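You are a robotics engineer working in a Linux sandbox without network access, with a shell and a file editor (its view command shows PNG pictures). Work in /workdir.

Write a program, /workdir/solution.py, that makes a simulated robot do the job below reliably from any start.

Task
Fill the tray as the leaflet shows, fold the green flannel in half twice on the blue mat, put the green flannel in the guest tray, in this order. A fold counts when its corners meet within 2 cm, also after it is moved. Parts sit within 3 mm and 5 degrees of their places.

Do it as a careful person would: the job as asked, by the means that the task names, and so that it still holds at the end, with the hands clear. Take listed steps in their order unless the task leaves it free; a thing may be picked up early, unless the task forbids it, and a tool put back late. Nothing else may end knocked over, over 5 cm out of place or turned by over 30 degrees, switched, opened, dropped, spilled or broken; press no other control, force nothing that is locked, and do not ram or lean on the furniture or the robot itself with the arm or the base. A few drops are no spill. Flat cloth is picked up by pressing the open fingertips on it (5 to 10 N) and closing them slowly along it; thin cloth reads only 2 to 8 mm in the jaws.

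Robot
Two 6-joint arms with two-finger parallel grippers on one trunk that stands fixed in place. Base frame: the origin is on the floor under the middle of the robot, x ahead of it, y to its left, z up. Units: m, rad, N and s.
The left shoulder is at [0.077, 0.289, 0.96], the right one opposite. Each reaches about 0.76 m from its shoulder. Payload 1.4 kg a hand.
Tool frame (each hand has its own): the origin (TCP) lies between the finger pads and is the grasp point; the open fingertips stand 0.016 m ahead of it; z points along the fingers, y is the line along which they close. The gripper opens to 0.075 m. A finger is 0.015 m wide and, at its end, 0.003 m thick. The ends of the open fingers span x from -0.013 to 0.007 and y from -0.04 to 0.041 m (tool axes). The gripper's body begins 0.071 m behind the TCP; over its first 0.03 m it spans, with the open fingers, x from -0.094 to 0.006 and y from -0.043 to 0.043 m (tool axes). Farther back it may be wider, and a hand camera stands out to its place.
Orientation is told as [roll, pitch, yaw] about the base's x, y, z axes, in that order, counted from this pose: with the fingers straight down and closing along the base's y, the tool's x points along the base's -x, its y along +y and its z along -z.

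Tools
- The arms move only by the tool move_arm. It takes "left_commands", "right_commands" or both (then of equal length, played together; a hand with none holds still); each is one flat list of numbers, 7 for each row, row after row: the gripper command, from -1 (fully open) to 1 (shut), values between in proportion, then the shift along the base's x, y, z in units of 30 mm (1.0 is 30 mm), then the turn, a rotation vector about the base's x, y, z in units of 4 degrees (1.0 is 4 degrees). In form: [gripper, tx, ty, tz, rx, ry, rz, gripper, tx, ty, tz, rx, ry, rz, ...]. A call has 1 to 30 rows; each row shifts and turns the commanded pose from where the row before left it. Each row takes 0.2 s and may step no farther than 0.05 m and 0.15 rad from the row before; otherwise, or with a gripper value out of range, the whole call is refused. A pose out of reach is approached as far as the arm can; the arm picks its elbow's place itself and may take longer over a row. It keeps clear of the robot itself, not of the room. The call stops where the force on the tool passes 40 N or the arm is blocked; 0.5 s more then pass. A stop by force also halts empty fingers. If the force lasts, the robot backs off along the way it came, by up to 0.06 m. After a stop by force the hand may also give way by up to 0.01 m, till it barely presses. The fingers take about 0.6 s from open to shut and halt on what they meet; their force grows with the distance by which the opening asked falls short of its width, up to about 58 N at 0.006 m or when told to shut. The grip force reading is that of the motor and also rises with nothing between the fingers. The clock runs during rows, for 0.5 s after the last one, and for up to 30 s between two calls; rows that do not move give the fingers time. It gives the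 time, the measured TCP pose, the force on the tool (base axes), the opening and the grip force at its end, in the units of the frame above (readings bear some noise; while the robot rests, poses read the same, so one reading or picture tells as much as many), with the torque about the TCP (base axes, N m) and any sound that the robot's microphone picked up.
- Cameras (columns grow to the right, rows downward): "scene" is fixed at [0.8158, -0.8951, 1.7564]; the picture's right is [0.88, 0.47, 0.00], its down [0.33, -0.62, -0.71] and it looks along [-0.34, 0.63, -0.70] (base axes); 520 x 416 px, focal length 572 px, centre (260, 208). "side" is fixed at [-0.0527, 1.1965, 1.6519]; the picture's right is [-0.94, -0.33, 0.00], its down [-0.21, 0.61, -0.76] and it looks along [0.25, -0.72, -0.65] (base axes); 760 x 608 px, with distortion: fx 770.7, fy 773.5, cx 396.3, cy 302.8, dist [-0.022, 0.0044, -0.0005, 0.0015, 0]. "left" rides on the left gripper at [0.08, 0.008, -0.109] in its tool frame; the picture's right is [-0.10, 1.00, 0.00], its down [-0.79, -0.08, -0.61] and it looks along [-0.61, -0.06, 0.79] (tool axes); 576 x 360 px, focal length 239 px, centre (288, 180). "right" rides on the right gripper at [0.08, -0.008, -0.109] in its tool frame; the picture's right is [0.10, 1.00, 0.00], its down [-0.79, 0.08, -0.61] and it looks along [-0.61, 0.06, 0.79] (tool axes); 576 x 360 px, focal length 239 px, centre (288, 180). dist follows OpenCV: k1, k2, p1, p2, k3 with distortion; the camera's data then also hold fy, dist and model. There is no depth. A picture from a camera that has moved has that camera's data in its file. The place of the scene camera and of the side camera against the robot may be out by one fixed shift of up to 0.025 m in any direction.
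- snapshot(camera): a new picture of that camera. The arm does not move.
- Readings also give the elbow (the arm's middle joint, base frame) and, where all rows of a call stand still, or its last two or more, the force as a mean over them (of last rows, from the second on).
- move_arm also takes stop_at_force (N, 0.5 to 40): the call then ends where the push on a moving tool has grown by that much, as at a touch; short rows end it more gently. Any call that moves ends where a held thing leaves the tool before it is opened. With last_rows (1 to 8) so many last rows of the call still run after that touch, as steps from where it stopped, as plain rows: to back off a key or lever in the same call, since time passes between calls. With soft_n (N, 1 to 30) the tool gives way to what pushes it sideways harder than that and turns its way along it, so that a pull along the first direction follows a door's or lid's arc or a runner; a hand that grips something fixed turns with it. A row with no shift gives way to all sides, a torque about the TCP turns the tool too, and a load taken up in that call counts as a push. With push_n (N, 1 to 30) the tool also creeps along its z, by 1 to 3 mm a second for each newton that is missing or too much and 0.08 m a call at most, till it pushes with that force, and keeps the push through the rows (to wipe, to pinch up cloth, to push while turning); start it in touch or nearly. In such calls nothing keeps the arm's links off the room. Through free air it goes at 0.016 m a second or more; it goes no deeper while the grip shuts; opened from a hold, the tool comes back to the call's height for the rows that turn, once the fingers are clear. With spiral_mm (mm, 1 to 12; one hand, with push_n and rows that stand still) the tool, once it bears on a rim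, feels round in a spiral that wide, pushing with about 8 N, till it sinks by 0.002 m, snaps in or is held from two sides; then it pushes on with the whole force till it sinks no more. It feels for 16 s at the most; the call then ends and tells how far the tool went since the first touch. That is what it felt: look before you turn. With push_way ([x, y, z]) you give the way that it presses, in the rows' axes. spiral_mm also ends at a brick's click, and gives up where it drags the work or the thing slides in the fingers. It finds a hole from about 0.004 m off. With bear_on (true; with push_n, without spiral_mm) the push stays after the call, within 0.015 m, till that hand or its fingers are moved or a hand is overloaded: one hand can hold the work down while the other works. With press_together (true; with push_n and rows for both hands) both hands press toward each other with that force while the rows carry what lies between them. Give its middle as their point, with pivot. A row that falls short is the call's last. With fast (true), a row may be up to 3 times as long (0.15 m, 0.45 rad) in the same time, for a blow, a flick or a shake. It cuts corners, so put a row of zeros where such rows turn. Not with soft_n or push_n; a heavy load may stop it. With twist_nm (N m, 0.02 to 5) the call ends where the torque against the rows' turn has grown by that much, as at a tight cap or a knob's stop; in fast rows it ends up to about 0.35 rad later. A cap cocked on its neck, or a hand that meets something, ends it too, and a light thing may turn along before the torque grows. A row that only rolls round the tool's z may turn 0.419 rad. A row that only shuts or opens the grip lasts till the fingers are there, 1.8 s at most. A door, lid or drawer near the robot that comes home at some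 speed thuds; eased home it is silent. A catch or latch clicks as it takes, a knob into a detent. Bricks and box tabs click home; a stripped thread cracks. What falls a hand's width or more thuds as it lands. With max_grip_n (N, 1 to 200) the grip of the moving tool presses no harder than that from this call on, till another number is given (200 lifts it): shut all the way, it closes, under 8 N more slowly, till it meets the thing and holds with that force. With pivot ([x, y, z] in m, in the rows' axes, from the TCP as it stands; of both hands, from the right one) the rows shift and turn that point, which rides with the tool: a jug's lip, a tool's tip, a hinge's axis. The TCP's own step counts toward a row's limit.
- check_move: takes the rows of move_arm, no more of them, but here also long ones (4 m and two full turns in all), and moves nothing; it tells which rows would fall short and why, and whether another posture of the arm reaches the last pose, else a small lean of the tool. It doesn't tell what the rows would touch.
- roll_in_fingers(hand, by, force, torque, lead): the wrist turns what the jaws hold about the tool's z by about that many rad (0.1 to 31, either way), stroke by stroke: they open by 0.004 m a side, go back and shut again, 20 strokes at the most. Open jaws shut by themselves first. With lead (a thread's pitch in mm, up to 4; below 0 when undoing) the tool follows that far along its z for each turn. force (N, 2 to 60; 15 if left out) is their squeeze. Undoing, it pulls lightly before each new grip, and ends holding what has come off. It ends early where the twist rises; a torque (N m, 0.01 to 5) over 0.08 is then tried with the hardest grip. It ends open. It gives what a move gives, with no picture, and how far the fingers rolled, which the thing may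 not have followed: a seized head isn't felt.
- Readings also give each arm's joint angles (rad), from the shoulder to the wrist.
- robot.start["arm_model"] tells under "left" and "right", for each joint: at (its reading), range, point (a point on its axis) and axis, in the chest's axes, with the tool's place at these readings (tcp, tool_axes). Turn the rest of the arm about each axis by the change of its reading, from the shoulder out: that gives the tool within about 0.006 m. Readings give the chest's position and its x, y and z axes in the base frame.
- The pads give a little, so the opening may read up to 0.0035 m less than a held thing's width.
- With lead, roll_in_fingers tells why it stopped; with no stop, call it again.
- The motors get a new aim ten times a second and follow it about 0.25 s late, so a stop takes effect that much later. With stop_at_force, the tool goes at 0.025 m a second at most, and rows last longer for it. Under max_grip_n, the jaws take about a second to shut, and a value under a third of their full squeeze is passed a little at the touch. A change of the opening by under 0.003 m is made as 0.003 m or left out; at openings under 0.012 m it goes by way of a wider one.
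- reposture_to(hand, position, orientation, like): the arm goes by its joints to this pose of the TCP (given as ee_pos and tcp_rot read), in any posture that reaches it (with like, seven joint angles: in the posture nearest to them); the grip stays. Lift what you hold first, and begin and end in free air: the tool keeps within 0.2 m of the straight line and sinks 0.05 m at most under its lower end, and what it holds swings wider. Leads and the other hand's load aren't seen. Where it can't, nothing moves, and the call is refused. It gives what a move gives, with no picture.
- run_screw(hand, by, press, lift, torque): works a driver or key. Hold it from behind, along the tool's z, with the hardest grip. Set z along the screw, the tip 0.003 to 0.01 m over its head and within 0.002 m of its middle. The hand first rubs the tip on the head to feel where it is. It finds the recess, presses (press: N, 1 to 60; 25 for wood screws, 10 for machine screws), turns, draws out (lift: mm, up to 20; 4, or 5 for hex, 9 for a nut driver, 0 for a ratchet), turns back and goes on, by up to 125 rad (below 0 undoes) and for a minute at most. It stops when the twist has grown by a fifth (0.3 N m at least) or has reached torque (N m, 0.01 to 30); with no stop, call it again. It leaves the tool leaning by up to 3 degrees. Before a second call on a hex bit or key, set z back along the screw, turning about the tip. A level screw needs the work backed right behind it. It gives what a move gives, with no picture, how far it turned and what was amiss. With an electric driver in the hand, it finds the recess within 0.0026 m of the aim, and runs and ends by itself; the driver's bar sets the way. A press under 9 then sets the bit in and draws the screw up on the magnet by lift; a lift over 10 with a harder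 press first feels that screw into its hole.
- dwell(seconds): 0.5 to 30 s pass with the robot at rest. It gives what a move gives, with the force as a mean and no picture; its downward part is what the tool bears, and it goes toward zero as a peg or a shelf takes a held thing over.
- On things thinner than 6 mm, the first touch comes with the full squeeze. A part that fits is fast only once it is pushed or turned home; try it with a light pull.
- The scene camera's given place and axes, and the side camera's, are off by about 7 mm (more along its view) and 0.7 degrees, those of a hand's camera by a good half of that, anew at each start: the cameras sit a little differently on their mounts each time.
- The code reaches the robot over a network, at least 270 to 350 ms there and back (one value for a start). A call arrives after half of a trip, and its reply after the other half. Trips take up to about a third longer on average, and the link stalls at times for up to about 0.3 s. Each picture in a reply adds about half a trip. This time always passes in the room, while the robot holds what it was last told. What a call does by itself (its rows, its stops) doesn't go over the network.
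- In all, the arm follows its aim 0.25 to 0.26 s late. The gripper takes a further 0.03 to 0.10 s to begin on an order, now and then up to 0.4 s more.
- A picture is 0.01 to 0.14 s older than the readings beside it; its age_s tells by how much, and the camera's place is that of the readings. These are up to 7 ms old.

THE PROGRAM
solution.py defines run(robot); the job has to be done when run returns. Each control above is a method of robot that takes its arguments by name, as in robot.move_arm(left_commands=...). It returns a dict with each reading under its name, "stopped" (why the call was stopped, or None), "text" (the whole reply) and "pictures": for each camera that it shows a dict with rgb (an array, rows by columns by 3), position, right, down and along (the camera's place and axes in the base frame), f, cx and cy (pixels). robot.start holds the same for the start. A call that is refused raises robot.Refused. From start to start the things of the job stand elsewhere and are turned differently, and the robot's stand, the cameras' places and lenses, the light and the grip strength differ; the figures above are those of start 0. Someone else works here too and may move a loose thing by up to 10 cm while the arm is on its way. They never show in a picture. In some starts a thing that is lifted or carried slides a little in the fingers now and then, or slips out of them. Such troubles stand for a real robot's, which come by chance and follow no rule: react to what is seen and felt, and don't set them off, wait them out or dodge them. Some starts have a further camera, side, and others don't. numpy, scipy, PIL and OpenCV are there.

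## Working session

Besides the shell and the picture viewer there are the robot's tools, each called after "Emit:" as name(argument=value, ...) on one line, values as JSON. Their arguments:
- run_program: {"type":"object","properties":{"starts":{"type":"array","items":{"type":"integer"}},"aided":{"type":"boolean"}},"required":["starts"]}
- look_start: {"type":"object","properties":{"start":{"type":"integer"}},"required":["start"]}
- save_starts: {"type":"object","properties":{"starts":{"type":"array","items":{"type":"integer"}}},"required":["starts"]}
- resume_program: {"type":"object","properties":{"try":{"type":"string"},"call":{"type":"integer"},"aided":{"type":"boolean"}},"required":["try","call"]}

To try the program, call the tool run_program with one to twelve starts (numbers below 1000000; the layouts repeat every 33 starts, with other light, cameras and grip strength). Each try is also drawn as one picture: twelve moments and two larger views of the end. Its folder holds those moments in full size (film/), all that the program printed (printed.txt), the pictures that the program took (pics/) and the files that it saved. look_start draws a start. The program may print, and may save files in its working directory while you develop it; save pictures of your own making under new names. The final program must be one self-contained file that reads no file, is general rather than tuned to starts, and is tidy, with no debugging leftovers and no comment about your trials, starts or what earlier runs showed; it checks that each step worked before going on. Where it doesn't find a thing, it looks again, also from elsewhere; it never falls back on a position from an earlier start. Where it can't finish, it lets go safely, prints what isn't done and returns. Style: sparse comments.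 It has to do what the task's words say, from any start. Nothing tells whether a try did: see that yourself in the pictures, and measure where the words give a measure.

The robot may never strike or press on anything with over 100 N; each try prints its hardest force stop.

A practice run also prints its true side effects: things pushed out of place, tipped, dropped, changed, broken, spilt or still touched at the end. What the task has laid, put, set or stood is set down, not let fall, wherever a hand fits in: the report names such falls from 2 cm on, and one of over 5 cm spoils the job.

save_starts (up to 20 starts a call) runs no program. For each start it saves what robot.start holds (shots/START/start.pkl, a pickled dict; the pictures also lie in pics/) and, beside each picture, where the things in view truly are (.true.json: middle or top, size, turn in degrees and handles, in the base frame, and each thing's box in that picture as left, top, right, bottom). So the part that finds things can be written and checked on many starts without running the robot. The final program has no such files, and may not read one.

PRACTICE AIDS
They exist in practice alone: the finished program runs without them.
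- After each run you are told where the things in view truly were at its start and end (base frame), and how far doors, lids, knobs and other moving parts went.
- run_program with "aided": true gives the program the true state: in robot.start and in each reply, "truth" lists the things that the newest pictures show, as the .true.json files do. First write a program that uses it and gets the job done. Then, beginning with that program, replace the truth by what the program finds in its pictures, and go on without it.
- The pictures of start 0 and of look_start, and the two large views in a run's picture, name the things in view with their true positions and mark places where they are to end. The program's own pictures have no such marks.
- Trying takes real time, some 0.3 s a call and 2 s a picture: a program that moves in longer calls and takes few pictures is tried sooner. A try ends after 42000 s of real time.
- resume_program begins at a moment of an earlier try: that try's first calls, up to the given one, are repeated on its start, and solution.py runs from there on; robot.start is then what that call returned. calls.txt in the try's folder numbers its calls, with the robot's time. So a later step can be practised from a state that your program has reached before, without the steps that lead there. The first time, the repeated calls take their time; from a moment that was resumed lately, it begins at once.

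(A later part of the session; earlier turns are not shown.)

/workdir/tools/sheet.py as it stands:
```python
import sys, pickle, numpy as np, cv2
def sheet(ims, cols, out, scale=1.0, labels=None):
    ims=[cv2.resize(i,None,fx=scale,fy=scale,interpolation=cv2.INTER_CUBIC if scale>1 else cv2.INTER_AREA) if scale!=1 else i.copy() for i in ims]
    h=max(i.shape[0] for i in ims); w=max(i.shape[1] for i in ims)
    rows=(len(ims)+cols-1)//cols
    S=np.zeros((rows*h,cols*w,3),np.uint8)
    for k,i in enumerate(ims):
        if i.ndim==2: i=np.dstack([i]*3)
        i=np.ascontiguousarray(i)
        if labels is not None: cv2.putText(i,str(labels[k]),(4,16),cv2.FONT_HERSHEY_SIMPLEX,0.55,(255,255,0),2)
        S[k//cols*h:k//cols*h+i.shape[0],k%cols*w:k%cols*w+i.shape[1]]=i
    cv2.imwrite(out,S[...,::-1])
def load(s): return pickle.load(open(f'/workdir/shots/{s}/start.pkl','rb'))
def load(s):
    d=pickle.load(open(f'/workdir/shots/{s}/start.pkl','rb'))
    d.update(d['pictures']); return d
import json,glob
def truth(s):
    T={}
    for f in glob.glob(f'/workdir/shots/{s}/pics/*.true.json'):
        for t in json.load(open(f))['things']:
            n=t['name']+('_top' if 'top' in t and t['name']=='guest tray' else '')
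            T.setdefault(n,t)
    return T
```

```bash
cd /workdir; cat src/outline.py src/setup.py src/z0.py src/z6.py src/dev.py
```

```text
# ---------------------------------------------------------------- seeing the flannel

SHEET = 0.31


def greenness(view):
    gr, gb = view.hues[..., 0], view.hues[..., 1]
    return np.minimum(np.minimum(gr, gb - 0.04), gr + 0.8 * gb - 0.17)


def greyness(view):
    grey = (norm(view.hues - np.float32([-0.04, 0.06])) < 0.11) | ((view.light < 0.2 * np.median(view.light)) & (greenness(view) < 0))
    return cv2.dilate(cv2.morphologyEx(grey.astype(np.uint8), cv2.MORPH_OPEN, np.ones((5, 5))), np.ones((3, 3)))


def cloth_map(views, points):
    """For points in the room: whether the views all show flannel there, and whether none of them sees the place."""
    score = np.full(points.shape[:-1], np.inf, np.float32)
    for view in views:
        uv = view.project(points)
        seen = view.sees(uv) & (view.local(points)[..., 2] > 0.03) & (sample(greyness(view), uv) == 0)
        score = np.where(seen, np.minimum(score, sample(greenness(view), uv)), score)
    hidden = np.isinf(score)
    return cv2.morphologyEx(((score > 0) & ~hidden).astype(np.uint8), cv2.MORPH_OPEN, np.ones((3, 3))), hidden


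def main_patch(mask, cell=None):
    """The biggest patch of a mask, or the fair-sized one that comes nearest to a cell."""
    count, labels, stats, _ = cv2.connectedComponentsWithStats(mask)
    areas = np.r_[0, stats[1:, cv2.CC_STAT_AREA]]
    cells = np.argwhere(areas[labels] > 150)
    if cell is None or not len(cells):
        return (labels == max(areas.argmax(), 1)).astype(np.uint8)
    return (labels == labels[tuple(cells[norm(cells - cell).argmin()])]).astype(np.uint8)


def fit_line(points):
    centre = points.mean(0)
    _, spread, axes = np.linalg.svd(points - centre, full_matrices=False)
    return centre, axes[0] * np.sign(axes[0] @ (points[-1] - points[0])), spread[1] / np.sqrt(len(points))


def cross2(a, b):
    return a[..., 0] * b[..., 1] - a[..., 1] * b[..., 0]


def left_of(way):
    return np.array([-way[1], way[0]])


def towards(angle):
    return np.array([np.cos(angle), np.sin(angle)])


class Corner:
    """A bend of the outline, with lines fitted to its two legs."""

    def __init__(self, outline, k):
        count = len(outline.points)
        legs = [fit_line(outline.points[(k + way * np.arange(5, 24)) % count]) for way in (1, -1)]
        (a, self.first, bent_a), (b, self.second, bent_b) = legs
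        self.angle = np.arctan2(cross2(self.first, self.second), self.first @ self.second) % (2 * np.pi)
        self.inward = unit(self.first + self.second)
        self.index = k
        meeting = a + self.first * cross2(b - a, self.second) / max(cross2(self.first, self.second), 0.1)
        self.blunt = norm(outline.points - meeting).min()
        self.bent = max(bent_a, bent_b)
        self.seen = not outline.hidden[(k + np.arange(-15, 16)) % count].any()
        self.square = self.seen and abs(self.angle - np.pi / 2) < 0.3 and self.blunt < 0.0095 and self.bent < 0.002
        self.tip = meeting + 0.004 * self.inward if self.square else outline.points[k]


class Outline:
    """The flannel's outline from above, counterclockwise."""

    STEP = 0.002

    def __init__(self, world, views, height=0.005, near=None):
        self.origin = world.mat[:2] - MAT_HALF - [0.1, 0.28]
        xs, ys = (o + self.STEP * np.arange(n) for o, n in zip(self.origin, (320, 470)))
        cloth, self.unseen = cloth_map(views, np.stack(np.broadcast_arrays(xs[:, None], ys[None], TABLE + height), -1))
        patch = main_patch(cloth, None if near is None else (near - self.origin) / self.STEP)
        self.mask = ndimage.binary_fill_holes(patch).astype(np.uint8)
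        self.area = self.mask.sum() * self.STEP ** 2
        self.found = self.area > 0.002
        if not self.found:
            return
        cells = max(cv2.findContours(self.mask, cv2.RETR_EXTERNAL, cv2.CHAIN_APPROX_NONE)[0], key=len)[:, 0, ::-1]
        if cross2(cells, np.roll(cells, -1, 0)).sum() < 0:
            cells = cells[::-1]
        ring = ndimage.gaussian_filter1d(self.origin + self.STEP * cells, 1.0, axis=0, mode='wrap')
        lengths = np.r_[0, np.cumsum(norm(np.roll(ring, -1, 0) - ring))]
        marks = np.arange(0, lengths[-1], self.STEP)
        points = np.column_stack([np.interp(marks, lengths[:-1], ring[:, k], period=lengths[-1]) for k in (0, 1)])
        self.normals = unit(np.roll(points, 4, 0) - np.roll(points, -4, 0))[:, ::-1] * [-1, 1]
        self.points = points + 0.5 * self.STEP * self.normals
        self.hidden = self.lookup(ndimage.binary_dilation(self.unseen, iterations=2), self.points)
        self.inside = self.origin + self.STEP * np.argwhere(self.mask)
        self.centre = self.inside.mean(0)

    def lookup(self, grid, points):
        i, j = np.clip(np.round((points - self.origin) / self.STEP).astype(int), 0, np.array(grid.shape) - 1).T
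        return grid[i, j]

    def corners(self):
        back, on = self.points - np.roll(self.points, 9, 0), np.roll(self.points, -9, 0) - self.points
        bend = np.arctan2(cross2(back, on), (back * on).sum(1))
        return [Corner(self, k) for k in np.flatnonzero((bend > 0.7) & (bend == ndimage.maximum_filter1d(bend, 21, mode='wrap')))]

    def tail(self, way):
        """The corner, else the point, that lies farthest that way; the direction from it into the cloth; whether it is a corner."""
        reach = self.points @ way
        corners = [c for c in self.corners() if c.square and c.inward @ way < -0.5 and c.tip @ way > reach.max() - 0.05]
        if corners:
            corner = max(corners, key=lambda c: c.tip @ way)
            return corner.tip, corner.inward, True
        end = self.points[reach > reach.max() - 0.003]
        end = end[norm(end - self.points[reach.argmax()]) < 0.02].mean(0)
        return end, unit(self.inside[norm(self.inside - end) < 0.045].mean(0) - end), False

    def corner_near(self, spot, inward, within):
        """The square corner that opens that way, near a spot; or None."""
        corners = self.corners() if self.found else []
        fitting = [c for c in corners if c.square and c.inward @ unit(inward) > 0.85 and norm(c.tip - spot) < within]
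        return min(fitting, key=lambda c: norm(c.tip - spot), default=None)

    def near_edge(self):
        """The right and left end of a whole edge that lies flat toward the robot, or None."""
        for right, left in itertools.permutations([c for c in self.corners() if c.square], 2):
            along = unit(left.tip - right.tip)
            ahead = -left_of(along)
            straight = ((self.points - right.tip) @ ahead).min() > -0.018
            square = min(right.inward @ unit(ahead + along), left.inward @ unit(ahead - along)) > 0.95
            if abs(norm(left.tip - right.tip) - SHEET) < 0.018 and along[1] > 0.8 and straight and square and self.area > 0.55 * SHEET ** 2:
                return right.tip, left.tip
        return None

    def quad(self):
        """Where lines along its four sides meet: near right, far right, far left, near left."""
        yaw = wrap(np.radians(cv2.minAreaRect(self.points.astype(np.float32))[2]), np.pi / 2)
        lines = []
        for k in range(4):
            out = towards(yaw + (k - 1) * np.pi / 2)
            depth, along = self.points @ out, self.points @ left_of(out)
            middle = np.abs(along - (along.max() + along.min()) / 2) < np.ptp(along) / 2 - 0.02
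            lines.append(fit_line(self.points[middle & (depth > self.centre @ out)])[:2])
        return np.array([a + u * cross2(b - a, v) / cross2(u, v) for (a, u), (b, v) in zip(lines[-1:] + lines, lines)])


# ---------------------------------------------------------------- getting the bearings

def get_bearings(rig):
    """Find mat and tray, and learn from them where the hands and their cameras truly are."""
    for hand, arm in rig.arms.items():
        rig.swing(arm, [ik(hand, PARKED[hand])], opening=JAW)
    views = [rig.picture(camera) for camera in rig.cameras]
    scans = [(scan_table(v, False, (0.45, 0.0), (0.25, 0.3)), scan_table(v, True, (0.47, 0.35), (0.25, 0.4))) for v in views]
    (tray, _), (mat, _) = max(scans, key=lambda scan: scan[0][1] + scan[1][1])
    rig.world = World(tray, mat)
    for hand, arm in rig.arms.items():
        for k, (offset, distance, lean, spin, swerve) in enumerate((((0.0, 0.06), 0.36, 0.15, 0, 0), ((0.03, 0.0), 0.3, 0.2, 0.9, -0.3),
                                                                    ((0.0, 0.05), 0.3, 0.2, -0.9, 0.3), ((0.06, 0.0), 0.27, 0.55, 0, 0))):
            for more in np.arange(0, 0.6, 0.1):
                pose = watching(hand, at(rig.world.tray[:2] + offset, TABLE + 0.02), distance, lean + more, spin, swerve)
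                pose[0][2] = max(pose[0][2], 0.9)
                if arm.reaches(pose, 0.08):
                    break
            rig.swing(arm, [arm.joints_for(pose)], rest=1)
            view = rig.picture(hand)
            if k == 0:
                arm.mount = fit_mount([view, View(rig.robot.start['pictures'][hand])], arm.given_mount)
            rig.place_view(view)
        stretched = np.array([-SIDE[hand] * facing(hand, rig.world.tray) - 0.25, 0.95, 0.6, 1.43, np.pi / 2, 0.0])
        rig.swing(arm, [stretched], rest=1)
        rig.look(arm)
        rig.swing(arm, [ik(hand, PARKED[hand])])
    return views

def flannel(): return true_of('green flannel')
def tell(tag=''):
    t = flannel()
    say(tag, t and {k: t[k] for k in ('centre', 'own_corners', 'top_z', 'lies_open') if k in t})
def begin(robot):
    rig = Rig(robot)
    for t in robot.start.get('truth') or []:
        if t['name'] == 'blue mat': DEV['tray'] = np.array(t.get('top', t.get('centre'))) - [0.025, 0.425, 0]
    rig.first = get_bearings(rig); rig.first = None
    say('world', rig.world.tray, rig.world.mat, DEV.get('tray'))
    return rig
def corners(rig): return np.array([mine(rig, c) for c in flannel()['own_corners']])
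def mm(a):
    if isinstance(a, (list, tuple)): return '[' + ' '.join(mm(b) for b in a) + ']'
    if isinstance(a, np.ndarray): return '(' + ','.join(mm(b) for b in a) + ')'
    return '%.0f' % (a * 1000) if isinstance(a, float) else str(a)
def note(tag, f, *a):
    rig = f.rig
    if 'taken' in tag or tag in ('down', 'down2', 'over bay'): rig.picture('scene')
    out = [tag] + [mm(b) for b in a]
    if flannel():
        c = corners(rig); out += ['| T', mm(c - [0, 0, TABLE]), 'open', flannel().get('lies_open')]
        DEV.setdefault('log', []).append((tag, a, c, {h: (arm.pose, arm.opening) for h, arm in rig.arms.items()}))
        pickle.dump(DEV['log'], open('notes.pkl', 'wb'))
        for arm in rig.arms.values():
            if arm.grip > .9:
                d = c - tip_of(arm.pose); k = norm(d).argmin(); out += ['|', arm.hand[0], k, mm(d[k]), 'w%.1f' % (arm.opening * 1000)]
    say(*out)
def spread_of(rig):
    c = corners(rig)[:, :2]
    return mm(np.array([norm(c[i] - c[j]) for i, j in ((0, 1), (1, 2), (2, 3), (3, 0), (0, 2), (1, 3))]))
def resume(robot, path):
    rig, DEV['tray'] = load_rig(robot, '/workdir/runs/' + path)
    return rig

TUNE = dict(x=0.033, yr=-0.003, yl=-0.012, y2=0.033, in2=0.02, w2=0.06, sh2=0.026, d2=0.07)
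def rel(rig, ids):
    c = corners(rig)[ids]
    return mm(c[1:, :2] - c[0, :2]) + ' z' + mm(c[:, 2] - TABLE) + ' max ' + mm(norm(c[:, None, :2] - c[:, :2]).max())
def worst(rig):
    c = corners(rig)[:, :2]; return norm(c[:, None] - c).max()
class Lab(Flannel):
    def peek(self, spot, inward, tag, views=((-0.1, 0.0), (0.5, 0.0))):
        ns = []
        for lean, off in views:
            base = wrap(bearing(inward) + off - facing('left', spot))
            with contextlib.suppress(Trouble):
                ns.append(self.rig.inspect(self.left, at(spot, self.floor(spot) + 0.012), 0.19, (lean, lean + 0.35), base + np.array([0, -0.4, 0.4, -0.8, 0.8])).n)
        if not ns: self.rig.look(self.left)
        say('peek', tag, *ns)
    def press(self, spots, top, force=4.0, shift=None):
        rig = self.rig
        poses = {arm: self.hold(arm, at(spot, self.floor(spot) + top), ACROSS if len(spots) > 1 else facing('left', spot)) for arm, spot in spots.items()}
        if len(spots) == 1: rig.travel(self.left, shifted(poses[self.left], 0.06 * UP), opening=0)
        rig.follow({arm.hand: [shifted(pose, 0.05 * UP), shifted(pose, 0.025 * UP)] for arm, pose in poses.items()}, 0.02, {arm.hand: 1.0 for arm in poses})
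        aims = {arm: shifted(pose, 0.7 * at(shifted(pose, 0.025 * UP)[0] - arm.pose[0], 0) - (0.003 + force * arm.give(pose)) * UP) for arm, pose in poses.items()}
        rig.follow({arm.hand: [aim] for arm, aim in aims.items()}, 0.01, rest=1)
        if shift is not None:
            arm = self.left; goal = arm.pose[0][:2] + shift
            say('pressed', mm(tip_of(arm.pose) - at(spots[arm], TABLE)))
            for _ in range(3):
                miss = goal - arm.pose[0][:2]
                if norm(miss) < 0.002: break
                aims[arm] = shifted(aims[arm], at(miss, 0)); rig.line(arm, aims[arm], pace=0.006, rest=1)
            say('slid', mm(shift), 'miss', mm(goal - arm.pose[0][:2]))
        rig.follow({arm.hand: [shifted(arm.pose, 0.02 * UP), shifted(pose, 0.06 * UP)] for arm, pose in poses.items()}, 0.02)
    def lift_packet(self, quad, d, style):
        left = self.left
        ahead = unit(quad[1] - quad[0] + quad[2] - quad[3]); along = left_of(ahead)
        if style == 'corner':
            ahead = unit(ahead + along); spot = quad[0] + 0.029 * ahead
        else:
            spot = quad[0] + d * unit(quad[3] - quad[0]) + 0.026 * ahead
        sign = -1 if style == 'corner' else 1
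        heading = bearing(sign * left_of(ahead))
        shift = 0.0 if style == 'sym' else 0.03
        self.take(left, self.pinch_pose(left, spot, heading, 0.011, roll=0.2 * sign), JAW, force=8.0, shift=at(shift * ahead, 0))
        say('packet taken w', '%.1f' % (left.opening * 1000))
        more = 0.045 * (style == 'corner')
        self.carry({left: [at(spot + a * ahead, TABLE + z) for a, z in ((shift, 0.045), (0.06, 0.12), (0.08 + more / 2, 0.18 + more))]}, pace=0.02)
        return heading
    def lay_packet(self, centre, yaw, d, style, release):
        """yaw: direction from the corner stack along the pinched hem"""
        left = self.left
        along = towards(yaw); ahead = -left_of(along); floor = self.floor(centre); more = 0
        if style == 'corner':
            ahead = unit(ahead + along); along = left_of(ahead); more = 0.033; origin = centre
        else:
            origin = centre + (d - 0.079) * along
        sign = -1 if style == 'corner' else 1
        heading = bearing(sign * along)
        path = ((0.085 + more, 0.175 + 2 * more), (0.085 + more, 0.135 + 2 * more), (0.04 + more, 0.115 + 2 * more), (-0.02 - more / 2, 0.065 + more / 2), (-0.04 - more, 0.04))
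        points = [at(origin + a * ahead, floor + z) for a, z in path]
        self.carry({left: points[:1]}, {left: heading}, pace=0.025, rest=2)
        self.rig.picture('scene'); c = corners(self.rig) - tip_of(left.pose); say('hanging', mm(c), 'n', DEV['n'])
        self.carry({left: points[1:]}, pace=0.015)
        end = origin - (0.045 + more) * ahead
        if release == 'plain':
            self.carry({left: [at(end, floor + 0.022)]}, pace=0.015)
            self.let_go(left, width=0.06)
        else:
            def glide(*path): self.rig.line(left, *[self.rolled(left, at(end + a * ahead, floor + z), heading, 0.55 * sign) for a, z in path], pace=0.012)
            glide((0, 0.026)); self.jaws([left], left.opening + 0.02, 4); glide((-0.035, 0.036), (-0.042, 0.055))
            self.move({left: [at(tip_of(left.aimed()), floor + 0.1)]})
    def pick_top(self, corner, ways):
        for a, b in (ways, ways[::-1]):
            pose = self.pinch_along(self.left, corner + 0.06 * a + 0.024 * b, a, 0.02, 0.3)
            if pose: break
        self.take(self.left, pose, 0.058, force=5.0)
        say('top taken w', '%.1f' % (self.left.opening * 1000))
    def pick(self, outline, top_layer):
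        if DEV.get('stack') is None: return Flannel.pick(self, outline, top_layer)
        self.pick_top(*DEV.pop('stack'))

def one_round(f, rng, ends):
    rig = f.rig; left, right = f.left, f.right
    below = f.fold_once(ends)
    held = [a for a in DEV['log'] if a[0] == 'down'][-1]
    T, T2 = (norm(held[2] - tip_of(held[3][h][0])).argmin() for h in ('right', 'left'))
    ids = [(2 * T - T2) % 4, T, (2 * T2 - T) % 4, T2]
    def f1(tag):
        c = corners(rig)[ids]; say(tag, 'T-B', mm(c[1] - c[0]), "T'-B'", mm(c[3] - c[2]), 'B moved', mm(c[[0, 2], :2] - below)); return c
    rig.look(right); rig.look(left); f1('F1 laid')
    along = unit(below[1] - below[0]); ahead = -left_of(along)
    if rng.random() < 0.7:
        f.press({right: below[0] + 0.03 * ahead + 0.012 * along, left: below[1] + 0.03 * ahead - 0.025 * along}, 0.008)
        rig.look(left); f1('F1 patted')
    rig.park(right)
    for k, side, want in ((2, -1, -0.016), (0, 1, -0.004)):
        inward = ahead + side * along
        for again in range(3):
            f.peek(below[k // 2], inward, f'F1_{k}', ((-0.1, 0.0), (0.5, 0.0)) if again == 0 else ((-0.1, 0.0),))
            c = f1('F1 seen'); err = c[k, :2] + want * along - c[k + 1, :2]
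            if norm(err) < 0.006 or norm(err) > 0.04 or again == 2: break
            f.press({left: c[k + 1, :2] + 0.011 * inward}, 0.008, shift=err)
    o = f.survey(0.008); q = o.quad(); f1('F1 final')
    save_rig(rig, DEV['tray'])
    TUNE.update(d2=rng.choice([0.055, 0.07])); w = rng.choice([0.06, 0.075]); TUNE.update(w2=w, in2=w / 2 - 0.01, sh2=w / 2 - 0.004)
    say('TUNE2', mm(float(TUNE['d2'])), mm(float(w)))
    f.fold_again(q)
    o = f.survey(0.014, f.station[1] + np.array([-0.05, 0.09])); q = o.quad(); say("F2 T,B',T'", rel(rig, ids), 'quad', mm(q - corners(rig)[ids[0], :2]))
    f.peek(q[0], AHEAD + LEFT, 'F2')
    save_rig(rig, DEV['tray'])
    DEV['stack'] = q[0], (LEFT, AHEAD)
    for k in range(3):
        if worst(rig) > 0.04: return
        style, d = [('edge', 0.075), ('edge', 0.048), ('edge', 0.022), ('corner', 0.0), ('sym', 0.048)][rng.choice(5, p=[.2, .3, .2, .15, .15])]
        release = rng.choice(['plain', 'rolled'])
        before = rel(rig, ids); DEV['stack'] = None
        f.lift_packet(q, d, style)
        if k < 2:
            centre = np.maximum(f.station + [0.085, 0.1], [0.39, 0])
            f.lay_packet(centre, ACROSS, d, style, release)
            q = f.survey(0.014, centre[1] + np.array([-0.14, 0.0])).quad(); stack = q[0], (LEFT, AHEAD)
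        else:
            centre = carry(flat_pose(rig.world.tray), at(BAY, 0))[:2]
            if style == 'corner': release = 'plain'
            f.lay_packet(centre, rig.world.tray[2] + ACROSS * (style == 'corner'), d, style, release)
            q = f.survey(0.022, centre[1] + np.array([-0.1, 0.02])).quad(); stack = (q[3], (AHEAD, -LEFT)) if style != 'corner' else (q[0], (AHEAD, LEFT))
        say('CARRY', k, style, mm(d), release, '\n   ', before, '\n   ', rel(rig, ids), 'quad', mm(q - centre))
        DEV['stack'] = stack
        f.peek(stack[0], sum(stack[1]), f'C{k}')

def run(robot):
    rig = begin(robot); f = Lab(rig)
    rng = np.random.default_rng(int(rig.world.tray[0] * 1e6))
    say('station', f.station, f.mat_corner)
    top, tries = False, 0
    while DEV['t'] < 1150:
        try:
            if DEV.get('stack') is not None:
                tries = 0; f.spread(None, True); continue
            o = f.survey(); ends = o.near_edge(); note('SURVEY', f, ends, o.area / SHEET ** 2)
            if ends is None or tries > 1:
                was, tries = top, 0
                top = not top and o.area < 0.55 * SHEET ** 2
                f.spread(o, was and o.area < 0.55 * SHEET ** 2); continue
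            tries += 1
            one_round(f, rng, ends); top = False
        except Trouble as e:
            note('TROUBLE', f, str(e), [t.name for t in traceback.extract_tb(e.__traceback__)[1:4]]); f.recover()


# ---- development hooks
import pickle, time, traceback, atexit
np.set_printoptions(precision=4, suppress=True, linewidth=170)
LOG = []
def say(*a):
    with open('say.txt', 'a') as f: print(f'[{DEV["n"]} {DEV["t"]:.0f}s]', *a, file=f)
DEV = dict(n=0, t=0.0, truth=None, views=0)
_call, _picture, _place = Rig.call, Rig.picture, Rig.place_view
def call_(self, control, **kw):
    r = _call(self, control, **kw); DEV['n'] += 1; DEV['t'] = r['t']; DEV['text'] = r['text']
    if r['stopped'] or 'out of reach' in r['text']:
        say('STOP', r['stopped'], [l for l in r['text'].split('\n') if 'reach' in l or 'sound' in l or 'heard' in l], {h: tip_of(a.pose).round(3) for h, a in self.arms.items() if a.grip > .9})
    return r
class Spy:
    def __init__(s, robot): s.r = robot; s.start = robot.start; s.Refused = robot.Refused; DEV['truth'] = robot.start.get('truth')
    def __getattr__(s, n): return getattr(s.r, n)
    def snapshot(s, camera):
        r = s.r.snapshot(camera=camera); DEV['n'] += 1; DEV['truth'] = r.get('truth'); return r
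def picture_(self, camera):
    v = _picture(self, camera); v.n = DEV['n']; v.truth = DEV['truth']; v.camera = camera
    if camera not in self.arms: keep(v)
    return v
def keep(v):
    d = {k: w for k, w in v.__dict__.items() if k not in ('colour', 'light', 'blue', 'rgb', 'free', 'hues', 'maps')}
    d['png'] = cv2.imencode('.png', v.rgb)[1]
    with open('views.pkl', 'ab') as f: pickle.dump(d, f)
def place_(self, v):
    _place(self, v); v.world = (self.world.tray.copy(), self.world.mat.copy()); v.cast = np.median(self.casts[v.camera], 0) if self.casts.get(v.camera) else np.zeros(2); keep(v); return v
Rig.call, Rig.picture, Rig.place_view = call_, picture_, place_
def true_of(name):
    return next((t for t in DEV['truth'] or [] if t['name'] == name and 'centre' in t), None)
_run = run
def run(robot):
    t = time.process_time()
    try: _run(Spy(robot))
    except Exception:
        say(traceback.format_exc())
    say('cpu', time.process_time() - t)

def rebuild(name): return object.__new__(globals()[name])
class Saver(pickle.Pickler):
    def persistent_id(s, o):
        if isinstance(o, type) and globals().get(o.__name__) is o and o.__module__ == Rig.__module__: return o.__name__
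        for n in ('TUBE', 'DISH', 'SOAP', 'POT', 'CANDLE', 'LID'):
            if o is globals().get(n, s): return n
        if isinstance(o, Spy): return 'robot'
def save_rig(rig, extra=None):
    with open(f'rig_{DEV["n"]}.pkl', 'wb') as f: Saver(f).dump((rig, extra, DEV['n']))
def load_rig(robot, path):
    u = type('U', (pickle.Unpickler,), {'persistent_load': lambda s, n: robot if n == 'robot' else globals()[n]})(open(path, 'rb'))
    rig, extra, DEV['n'] = u.load()
    return rig, extra
def mine(rig, p):
    """true point -> my frame"""
    t = DEV['tray']
    return np.asarray(p, float) + at(rig.world.tray[:2] - t[:2], 0)
```

```bash
cd /workdir; cut -c1-230 runs/039_start27/say.txt | head -90
```

```text
[28 54s] world [ 0.4096  0.0992 -0.0025] [ 0.4354  0.525  -0.0017] [0.405 0.1   0.74 ]
[28 54s] station [0.295 0.257] [0.2254 0.245 ]
[32 60s] SURVEY None 233 | T ((493,430,9),(430,361,4),(478,363,22),(294,482,4)) open 0.22
[41 91s] length 334 False | T ((371,284,186),(270,332,148),(354,294,350),(401,397,445)) open 0.14 | l 3 (67,78,-23) w2.9
[45 104s] tail (-35,-17) (638,770) False 1111100 | T ((391,210,12),(269,231,4),(492,384,69),(536,395,85)) open 0.26 | l 2 (22,18,-98) w2.9
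[51 128s] tail (43,-31) (625,781) True 0110000 | T ((443,203,36),(339,225,3),(509,401,70),(506,450,83)) open 0.27 | l 2 (11,21,-97) w2.9
[54 132s] tail (68,-29) (518,855) True 0000000 | T ((469,210,9),(364,229,3),(532,420,69),(531,472,83)) open 0.29 | l 2 (9,18,-98) w2.9
[60 158s] tail (12,24) (708,706) True 1000000 | T ((307,282,3),(275,327,4),(478,390,73),(519,375,85)) open 0.25 | l 2 (24,-12,-94) w2.5
[66 173s] tail taken | T ((329,273,9),(263,339,5),(454,392,63),(515,370,84)) open 0.22 | l 2 (0,-11,-104) w2.5 | r 0 (4,-19,-2) w5.0
[73 203s] apex (16,94) (991,130) False | T ((473,269,110),(310,344,14),(533,357,9),(495,508,4)) open 0.31 | r 0 (-5,-15,-4) w4.7
[79 216s] apex taken | T ((474,268,109),(337,338,46),(534,351,10),(495,505,4)) open 0.32 | l 1 (-1,-15,29) w4.0 | r 0 (-4,-15,-5) w4.7
[89 250s] SURVEY None 559 | T ((410,247,5),(377,543,59),(416,499,3),(326,266,3)) open 0.51
[98 282s] length 322 False | T ((364,366,172),(400,315,117),(295,335,310),(289,353,420)) open 0.15 | l 3 (-44,34,-47) w4.0
[102 295s] tail (16,-99) (534,846) False 0001000 | T ((267,312,3),(333,150,11),(459,369,3),(441,420,151)) open 0.43 | l 3 (-30,54,-3) w4.0
[108 319s] tail (5,-13) (836,549) False 1111100 | T ((302,255,14),(296,251,3),(424,474,3),(406,373,140)) open 0.31 | l 3 (-55,-37,-14) w4.0
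[114 345s] tail (28,-77) (392,920) True 1100000 | T ((272,350,8),(318,175,11),(434,416,3),(475,480,144)) open 0.44 | l 3 (19,58,-11) w4.0
[120 359s] tail taken | T ((271,350,8),(310,185,25),(435,415,3),(479,479,145)) open 0.43 | l 3 (23,57,-10) w4.0 | r 1 (-10,-9,0) w12.2
[127 380s] apex (52,101) (967,254) True | T ((346,357,9),(476,266,115),(416,451,3),(475,484,23)) open 0.33 | r 1 (-3,-13,1) w4.3
[133 393s] apex taken | T ((364,348,18),(476,266,115),(414,449,3),(475,481,24)) open 0.33 | l 0 (-5,-13,3) w4.0 | r 1 (-4,-13,2) w4.3
[143 433s] SURVEY [(330,247) (325,540)] 611 | T ((392,524,12),(410,224,31),(326,244,28),(323,541,5)) open 0.59
[150 453s] STOP stopped in row 8 (right hand): the held thing left the tool; the commanded pose is now the measured one [] {'left': array([0.353, 0.528, 0.745]), 'right': array([0.377, 0.285, 0.776])}
[153 456s] near taken | T ((370,523,14),(405,232,33),(367,251,41),(343,538,9)) open 0.53 | l 3 (1,8,-1) w4.7 | r 2 (-0,-19,5) w4.7
[158 468s] laid [None (306,581)] | T ((307,580,4),(288,283,31),(397,260,84),(405,565,81)) open 0.52 | l 3 (-0,8,-3) w4.7 | r 2 (-6,-19,2) w4.7
[162 478s] laid [None (276,571)] | T ((277,570,4),(282,271,30),(398,261,86),(405,565,82)) open 0.55 | l 3 (-0,8,-3) w4.7 | r 2 (-5,-20,2) w4.7
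[166 489s] laid [None (277,573)] | T ((278,572,4),(281,274,30),(398,261,84),(404,566,82)) open 0.55 | l 3 (-0,8,-2) w4.7 | r 2 (-5,-20,3) w4.7
[166 489s] TROUBLE the lower half does not lie flat [one_round fold_once] | T ((278,572,4),(281,274,30),(398,261,84),(404,566,82)) open 0.55 | l 3 (-0,8,-2) w4.7 | r 2 (-5,-20,3) w4.7
[177 519s] SURVEY [(265,281) (277,575)] 747 | T ((277,576,4),(265,277,31),(436,279,59),(424,567,12)) open 0.71
[186 541s] near taken | T ((299,574,11),(291,295,43),(410,281,53),(401,567,12)) open 0.63 | l 0 (-1,13,-0) w4.0 | r 1 (2,-5,17) w3.2
[191 553s] laid [None (273,587)] | T ((403,570,83),(395,271,99),(319,289,31),(273,589,3)) open 0.56 | l 0 (-0,11,-0) w4.0 | r 1 (-6,-5,15) w3.2
[195 563s] laid [None (278,598)] | T ((405,574,83),(396,274,93),(296,296,31),(278,598,3)) open 0.58 | l 0 (-0,12,-1) w4.0 | r 1 (-7,-5,15) w3.2
[199 574s] laid [None (275,594)] | T ((402,569,83),(393,271,99),(290,293,32),(274,595,3)) open 0.58 | l 0 (-0,12,-0) w4.0 | r 1 (-7,-5,15) w3.2
[199 574s] TROUBLE the lower half does not lie flat [one_round fold_once] | T ((402,569,83),(393,271,99),(290,293,32),(274,595,3)) open 0.58 | l 0 (-0,12,-0) w4.0 | r 1 (-7,-5,15) w3.2
[210 608s] SURVEY None 720 | T ((409,573,9),(412,271,42),(252,301,53),(276,598,3)) open 0.7
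[219 643s] length 343 False | T ((358,277,128),(350,369,158),(268,329,382),(305,337,314)) open 0.12 | l 2 (-60,9,-81) w4.0
[223 656s] tail (45,-98) (618,786) False 0010000 | T ((357,141,16),(308,235,35),(407,377,111),(459,418,6)) open 0.26 | l 2 (-60,10,-60) w3.6
[229 680s] tail (56,25) (736,677) False 0000000 | T ((326,255,37),(315,267,43),(433,322,139),(403,493,10)) open 0.28 | l 2 (-13,-88,-33) w3.6
[235 707s] tail (-78,-20) (338,941) False 0111000 | T ((224,230,6),(283,296,29),(456,466,128),(432,357,3)) open 0.34 | l 2 (13,69,-43) w4.0
[238 711s] tail (-36,92) (834,551) False 0000000 | T ((233,294,37),(310,320,7),(489,490,127),(465,388,3)) open 0.33 | l 2 (16,68,-44) w4.0
[244 735s] tail (-39,-80) (640,768) False 0100011 | T ((268,157,27),(284,240,37),(403,349,114),(453,346,3)) open 0.3 | l 2 (-64,-1,-56) w3.6
[247 740s] tail (29,5) (663,749) False 1000000 | T ((324,222,37),(332,341,4),(440,429,125),(523,398,3)) open 0.32 | l 2 (-77,34,-41) w3.6
[253 754s] tail taken | T ((348,248,50),(335,343,4),(442,428,123),(517,401,4)) open 0.29 | l 2 (-75,32,-43) w3.6 | r 0 (-1,-46,14) w3.2
[260 778s] apex (30,126) (989,149) True | T ((451,231,112),(324,383,5),(455,459,27),(465,454,3)) open 0.42 | r 0 (-19,-44,6) w2.5
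[266 796s] apex taken | T ((451,230,112),(347,382,14),(448,460,29),(458,451,3)) open 0.44 | l 1 (-1,-4,2) w5.0 | r 0 (-20,-43,6) w2.5
[276 826s] SURVEY None 712 | T ((394,228,31),(394,527,12),(305,580,3),(244,290,37)) open 0.67
[285 864s] length 334 False | T ((377,257,187),(316,319,440),(391,377,362),(322,258,150)) open 0.13 | l 1 (-16,-2,-22) w3.6
[289 877s] tail (1,-81) (591,807) True 0000000 | T ((366,162,40),(441,370,159),(476,372,29),(297,161,29)) open 0.31 | l 1 (-26,3,-3) w3.6
[295 901s] tail (-2,101) (999,42) True 0000000 | T ((409,273,19),(463,386,157),(415,489,64),(320,237,56)) open 0.29 | l 1 (-7,-25,-5) w3.6
[301 928s] tail (-56,11) (998,-67) True 1111110 | T ((288,204,50),(454,395,157),(520,314,47),(252,239,33)) open 0.31 | l 1 (-13,24,-5) w3.6
[307 942s] tail taken | T ((293,219,35),(454,396,157),(504,314,42),(267,279,28)) open 0.3 | l 1 (-14,25,-5) w3.6 | r 3 (-0,5,9) w2.5
[314 967s] apex (65,125) (999,49) False | T ((426,390,3),(547,543,54),(392,524,5),(466,274,112)) open 0.39 | r 3 (-5,3,7) w2.5
[320 985s] apex taken | T ((413,397,2),(548,543,54),(390,518,6),(466,274,113)) open 0.38 | l 0 (29,14,-9) w4.7 | r 3 (-5,4,8) w2.5
[330 1014s] SURVEY None 530 | T ((429,531,9),(343,570,7),(306,346,3),(418,307,14)) open 0.49
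[334 1026s] STOP stopped in row 8 (left hand): the held thing left the tool; the commanded pose is now the measured one [] {'left': array([0.506, 0.403, 0.75 ])}
[340 1046s] length 268 False | T ((388,356,272),(392,321,188),(314,327,249),(304,337,349)) open 0.15 | l 3 (-32,17,-111) w4.3
[340 1046s] TROUBLE no corner hangs clear [spread] | T ((388,356,272),(392,321,188),(314,327,249),(304,337,349)) open 0.15 | l 3 (-32,17,-111) w4.3
[351 1069s] SURVEY None 364 | T ((408,396,3),(436,288,6),(378,391,8),(396,531,3)) open 0.33
[360 1106s] length 232 True | T ((387,375,275),(387,284,233),(360,338,348),(332,298,441)) open 0.14 | l 3 (-2,-23,-19) w7.6
[360 1106s] TROUBLE no corner hangs clear [spread] | T ((387,375,275),(387,284,233),(360,338,348),(332,298,441)) open 0.14 | l 3 (-2,-23,-19) w7.6
[371 1128s] SURVEY None 405 | T ((429,434,6),(382,357,3),(447,454,15),(465,561,19)) open 0.35
[380 1160s] length 304 False | T ((376,339,169),(362,370,145),(252,292,331),(310,313,361)) open 0.13 | l 3 (-24,-6,-99) w4.0
[384 1173s] tail (-45,2) (911,412) True 1111110 | T ((321,195,34),(259,235,25),(419,293,33),(416,426,29)) open 0.42 | l 3 (-55,61,-100) w4.0
[388 1184s] STOP stopped in row 7 (right hand): the held thing left the tool; the commanded pose is now the measured one [] {'left': array([0.472, 0.362, 0.869]), 'right': array([0.293, 0.31 , 0.778])}
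[391 1188s] tail taken | T ((323,209,37),(283,273,51),(413,295,32),(422,430,29)) open 0.41 | l 3 (-50,67,-100) w4.0 | r 1 (1,-2,18) w3.2
[398 1208s] apex (26,104) (987,160) True | T ((321,360,10),(466,272,120),(408,485,9),(426,525,7)) open 0.45 | r 1 (-11,-2,14) w3.2
[404 1223s] apex taken | T ((350,367,40),(467,272,119),(401,480,9),(427,519,7)) open 0.46 | l 0 (-0,7,28) w2.9 | r 1 (-10,-1,13) w3.2
[410 1246s] cpu 24.139394113999998
```

```bash
cd /workdir; cat tools/vw.py tools/c1.py tools/env.py; ls runs/039_start27
```

```text
from env import *
use('kin','cam','world')
def views(run,ns=None):
    out=[]
    with open((glob.glob(f'/workdir/runs/{run}/views.pkl') or glob.glob(f'/workdir/runs/{run}*/views.pkl'))[0],'rb') as f:
        while True:
            try: d=pickle.load(f)
            except EOFError: break
            if ns is not None and d['n'] not in ns: continue
            v=object.__new__(View); v.__dict__.update(d); v.maps={}; v.rgb=cv2.imdecode(d['png'],1)
            v.colour = v.rgb.astype(np.float32) + 4
            v.light = v.colour[..., 0] + v.colour[..., 1]
            v.blue = (v.colour[..., 2] - v.colour[..., 0]) / (1.5 * np.percentile(v.colour[::4, ::4], 75))
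            v.free = np.ones(v.rgb.shape[:2], np.uint8)
            logs=np.log(cv2.GaussianBlur(v.colour,(0,0),0.8)); v.hues=(logs[...,1:2]-logs[...,::2]-getattr(v,'cast',0)).astype(np.float32)
            if hasattr(v,'mount'): v.mask_gripper(v.mount,v.opening)
            out.append(v)
    return out
def tile(v,w=400,h=260):
    im=v.rgb
    if v.camera in('scene','side'):
        t=[t for t in v.truth or [] if t['name']=='green flannel']
        c=v.project(np.array(t[0]['centre']) if t else np.array([.38,.33,.8]))
        s=0.5*v.focal[0]/norm(v.pose[0]-[.38,.33,.8])/h*1.1
        return cv2.warpAffine(im,np.array([[s,0,c[0]-s*w/2],[0,s,c[1]-s*h/2]]),(w,h),flags=cv2.WARP_INVERSE_MAP|cv2.INTER_CUBIC)
    return cv2.resize(im,(w,round(w*360/576)),interpolation=cv2.INTER_AREA)
if __name__=='__main__':
    V=views(sys.argv[1],[int(n) for n in sys.argv[2].split(',') if n] if ',' in sys.argv[2] else range(int(sys.argv[2]),int(sys.argv[3])+1))
    if ',' in sys.argv[2]: ns=[int(n) for n in sys.argv[2].split(',') if n]; V=[v for v in V if v.n in ns]
    else:
        lo,hi=int(sys.argv[2]),int(sys.argv[3])
        cams=sys.argv[4].split(',') if len(sys.argv)>4 else None
        V=[v for v in V if lo<=v.n<=hi and (cams is None or v.camera in cams)]
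    V=V[:24]
    sheet([tile(v) for v in V],min(4,len(V)),'/workdir/v/a.png',1,[f'{v.n} {v.camera}' for v in V]); print([v.n for v in V])
from vw import *
def tcorners(v,s):
    t=[t for t in v.truth if t['name']=='green flannel'][0]; T=truth(s); tray=np.array(T['blue mat']['top'])-[.025,.425,0]
    w=v.world[0]; return np.array([rz(w[2])@(np.array(c)-at(tray,0))+at(w,0) for c in t['own_corners']])
def crop(v,c,half,size,gain=True):
    u=v.project(c); s=2*half*v.focal[0]/v.local(c)[2]/size
    M=np.array([[s,0,u[0]-s*size/2],[0,s,u[1]-s*size/2]])
    im=cv2.warpAffine(v.rgb,M,(size,size),flags=cv2.WARP_INVERSE_MAP|cv2.INTER_CUBIC)
    if gain: im=np.clip(im*(150/np.percentile(im[...,1],70)),0,255).astype(np.uint8)
    return im,(lambda uv:(uv-M[:,2])/s)
if __name__=='__main__':
    ims=[];lab=[]; half=float(sys.argv[1])
    for a in sys.argv[2:]:
        run,s,ns=a.split(':')
        for v in views(f'{run}_start{s}',[int(n) for n in ns.split(',')]):
            C=tcorners(v,int(s)); im,f=crop(v,np.median(C,0),half,400)
            for u,col in zip(f(v.project(C)),((255,0,0),(255,255,0),(0,255,255),(255,0,255))): cv2.circle(im,tuple(np.round(u).astype(int)),2,col,-1)
            ims.append(im[::-1,::-1]); lab.append(f'{s}:{v.n}')
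    sheet(ims,min(5,len(ims)),'../v/a.png',1,lab)
import sys; sys.path[:0]=['/workdir/tools']
from sheet import *
def use(*names):
    g=sys._getframe(1).f_globals
    for n in names: exec(compile(open(f'/workdir/src/{n}.py').read(),f'/workdir/src/{n}.py','exec'),g)
np.set_printoptions(precision=4,suppress=True,linewidth=170)
def ortho(v,x0,x1,y0,y1,z,res,img=None):
    xs=np.arange(x1,x0,-res); ys=np.arange(y1,y0,-res)
    P=np.stack(np.broadcast_arrays(xs[:,None],ys[None],z),-1)
    uv=v.project(P).astype(np.float32)
    return cv2.remap(v.rgb if img is None else img,uv,None,cv2.INTER_CUBIC)
calls.txt
film
film.png
notes.pkl
pics
printed.txt
say.txt
solution.py
views.pkl
```

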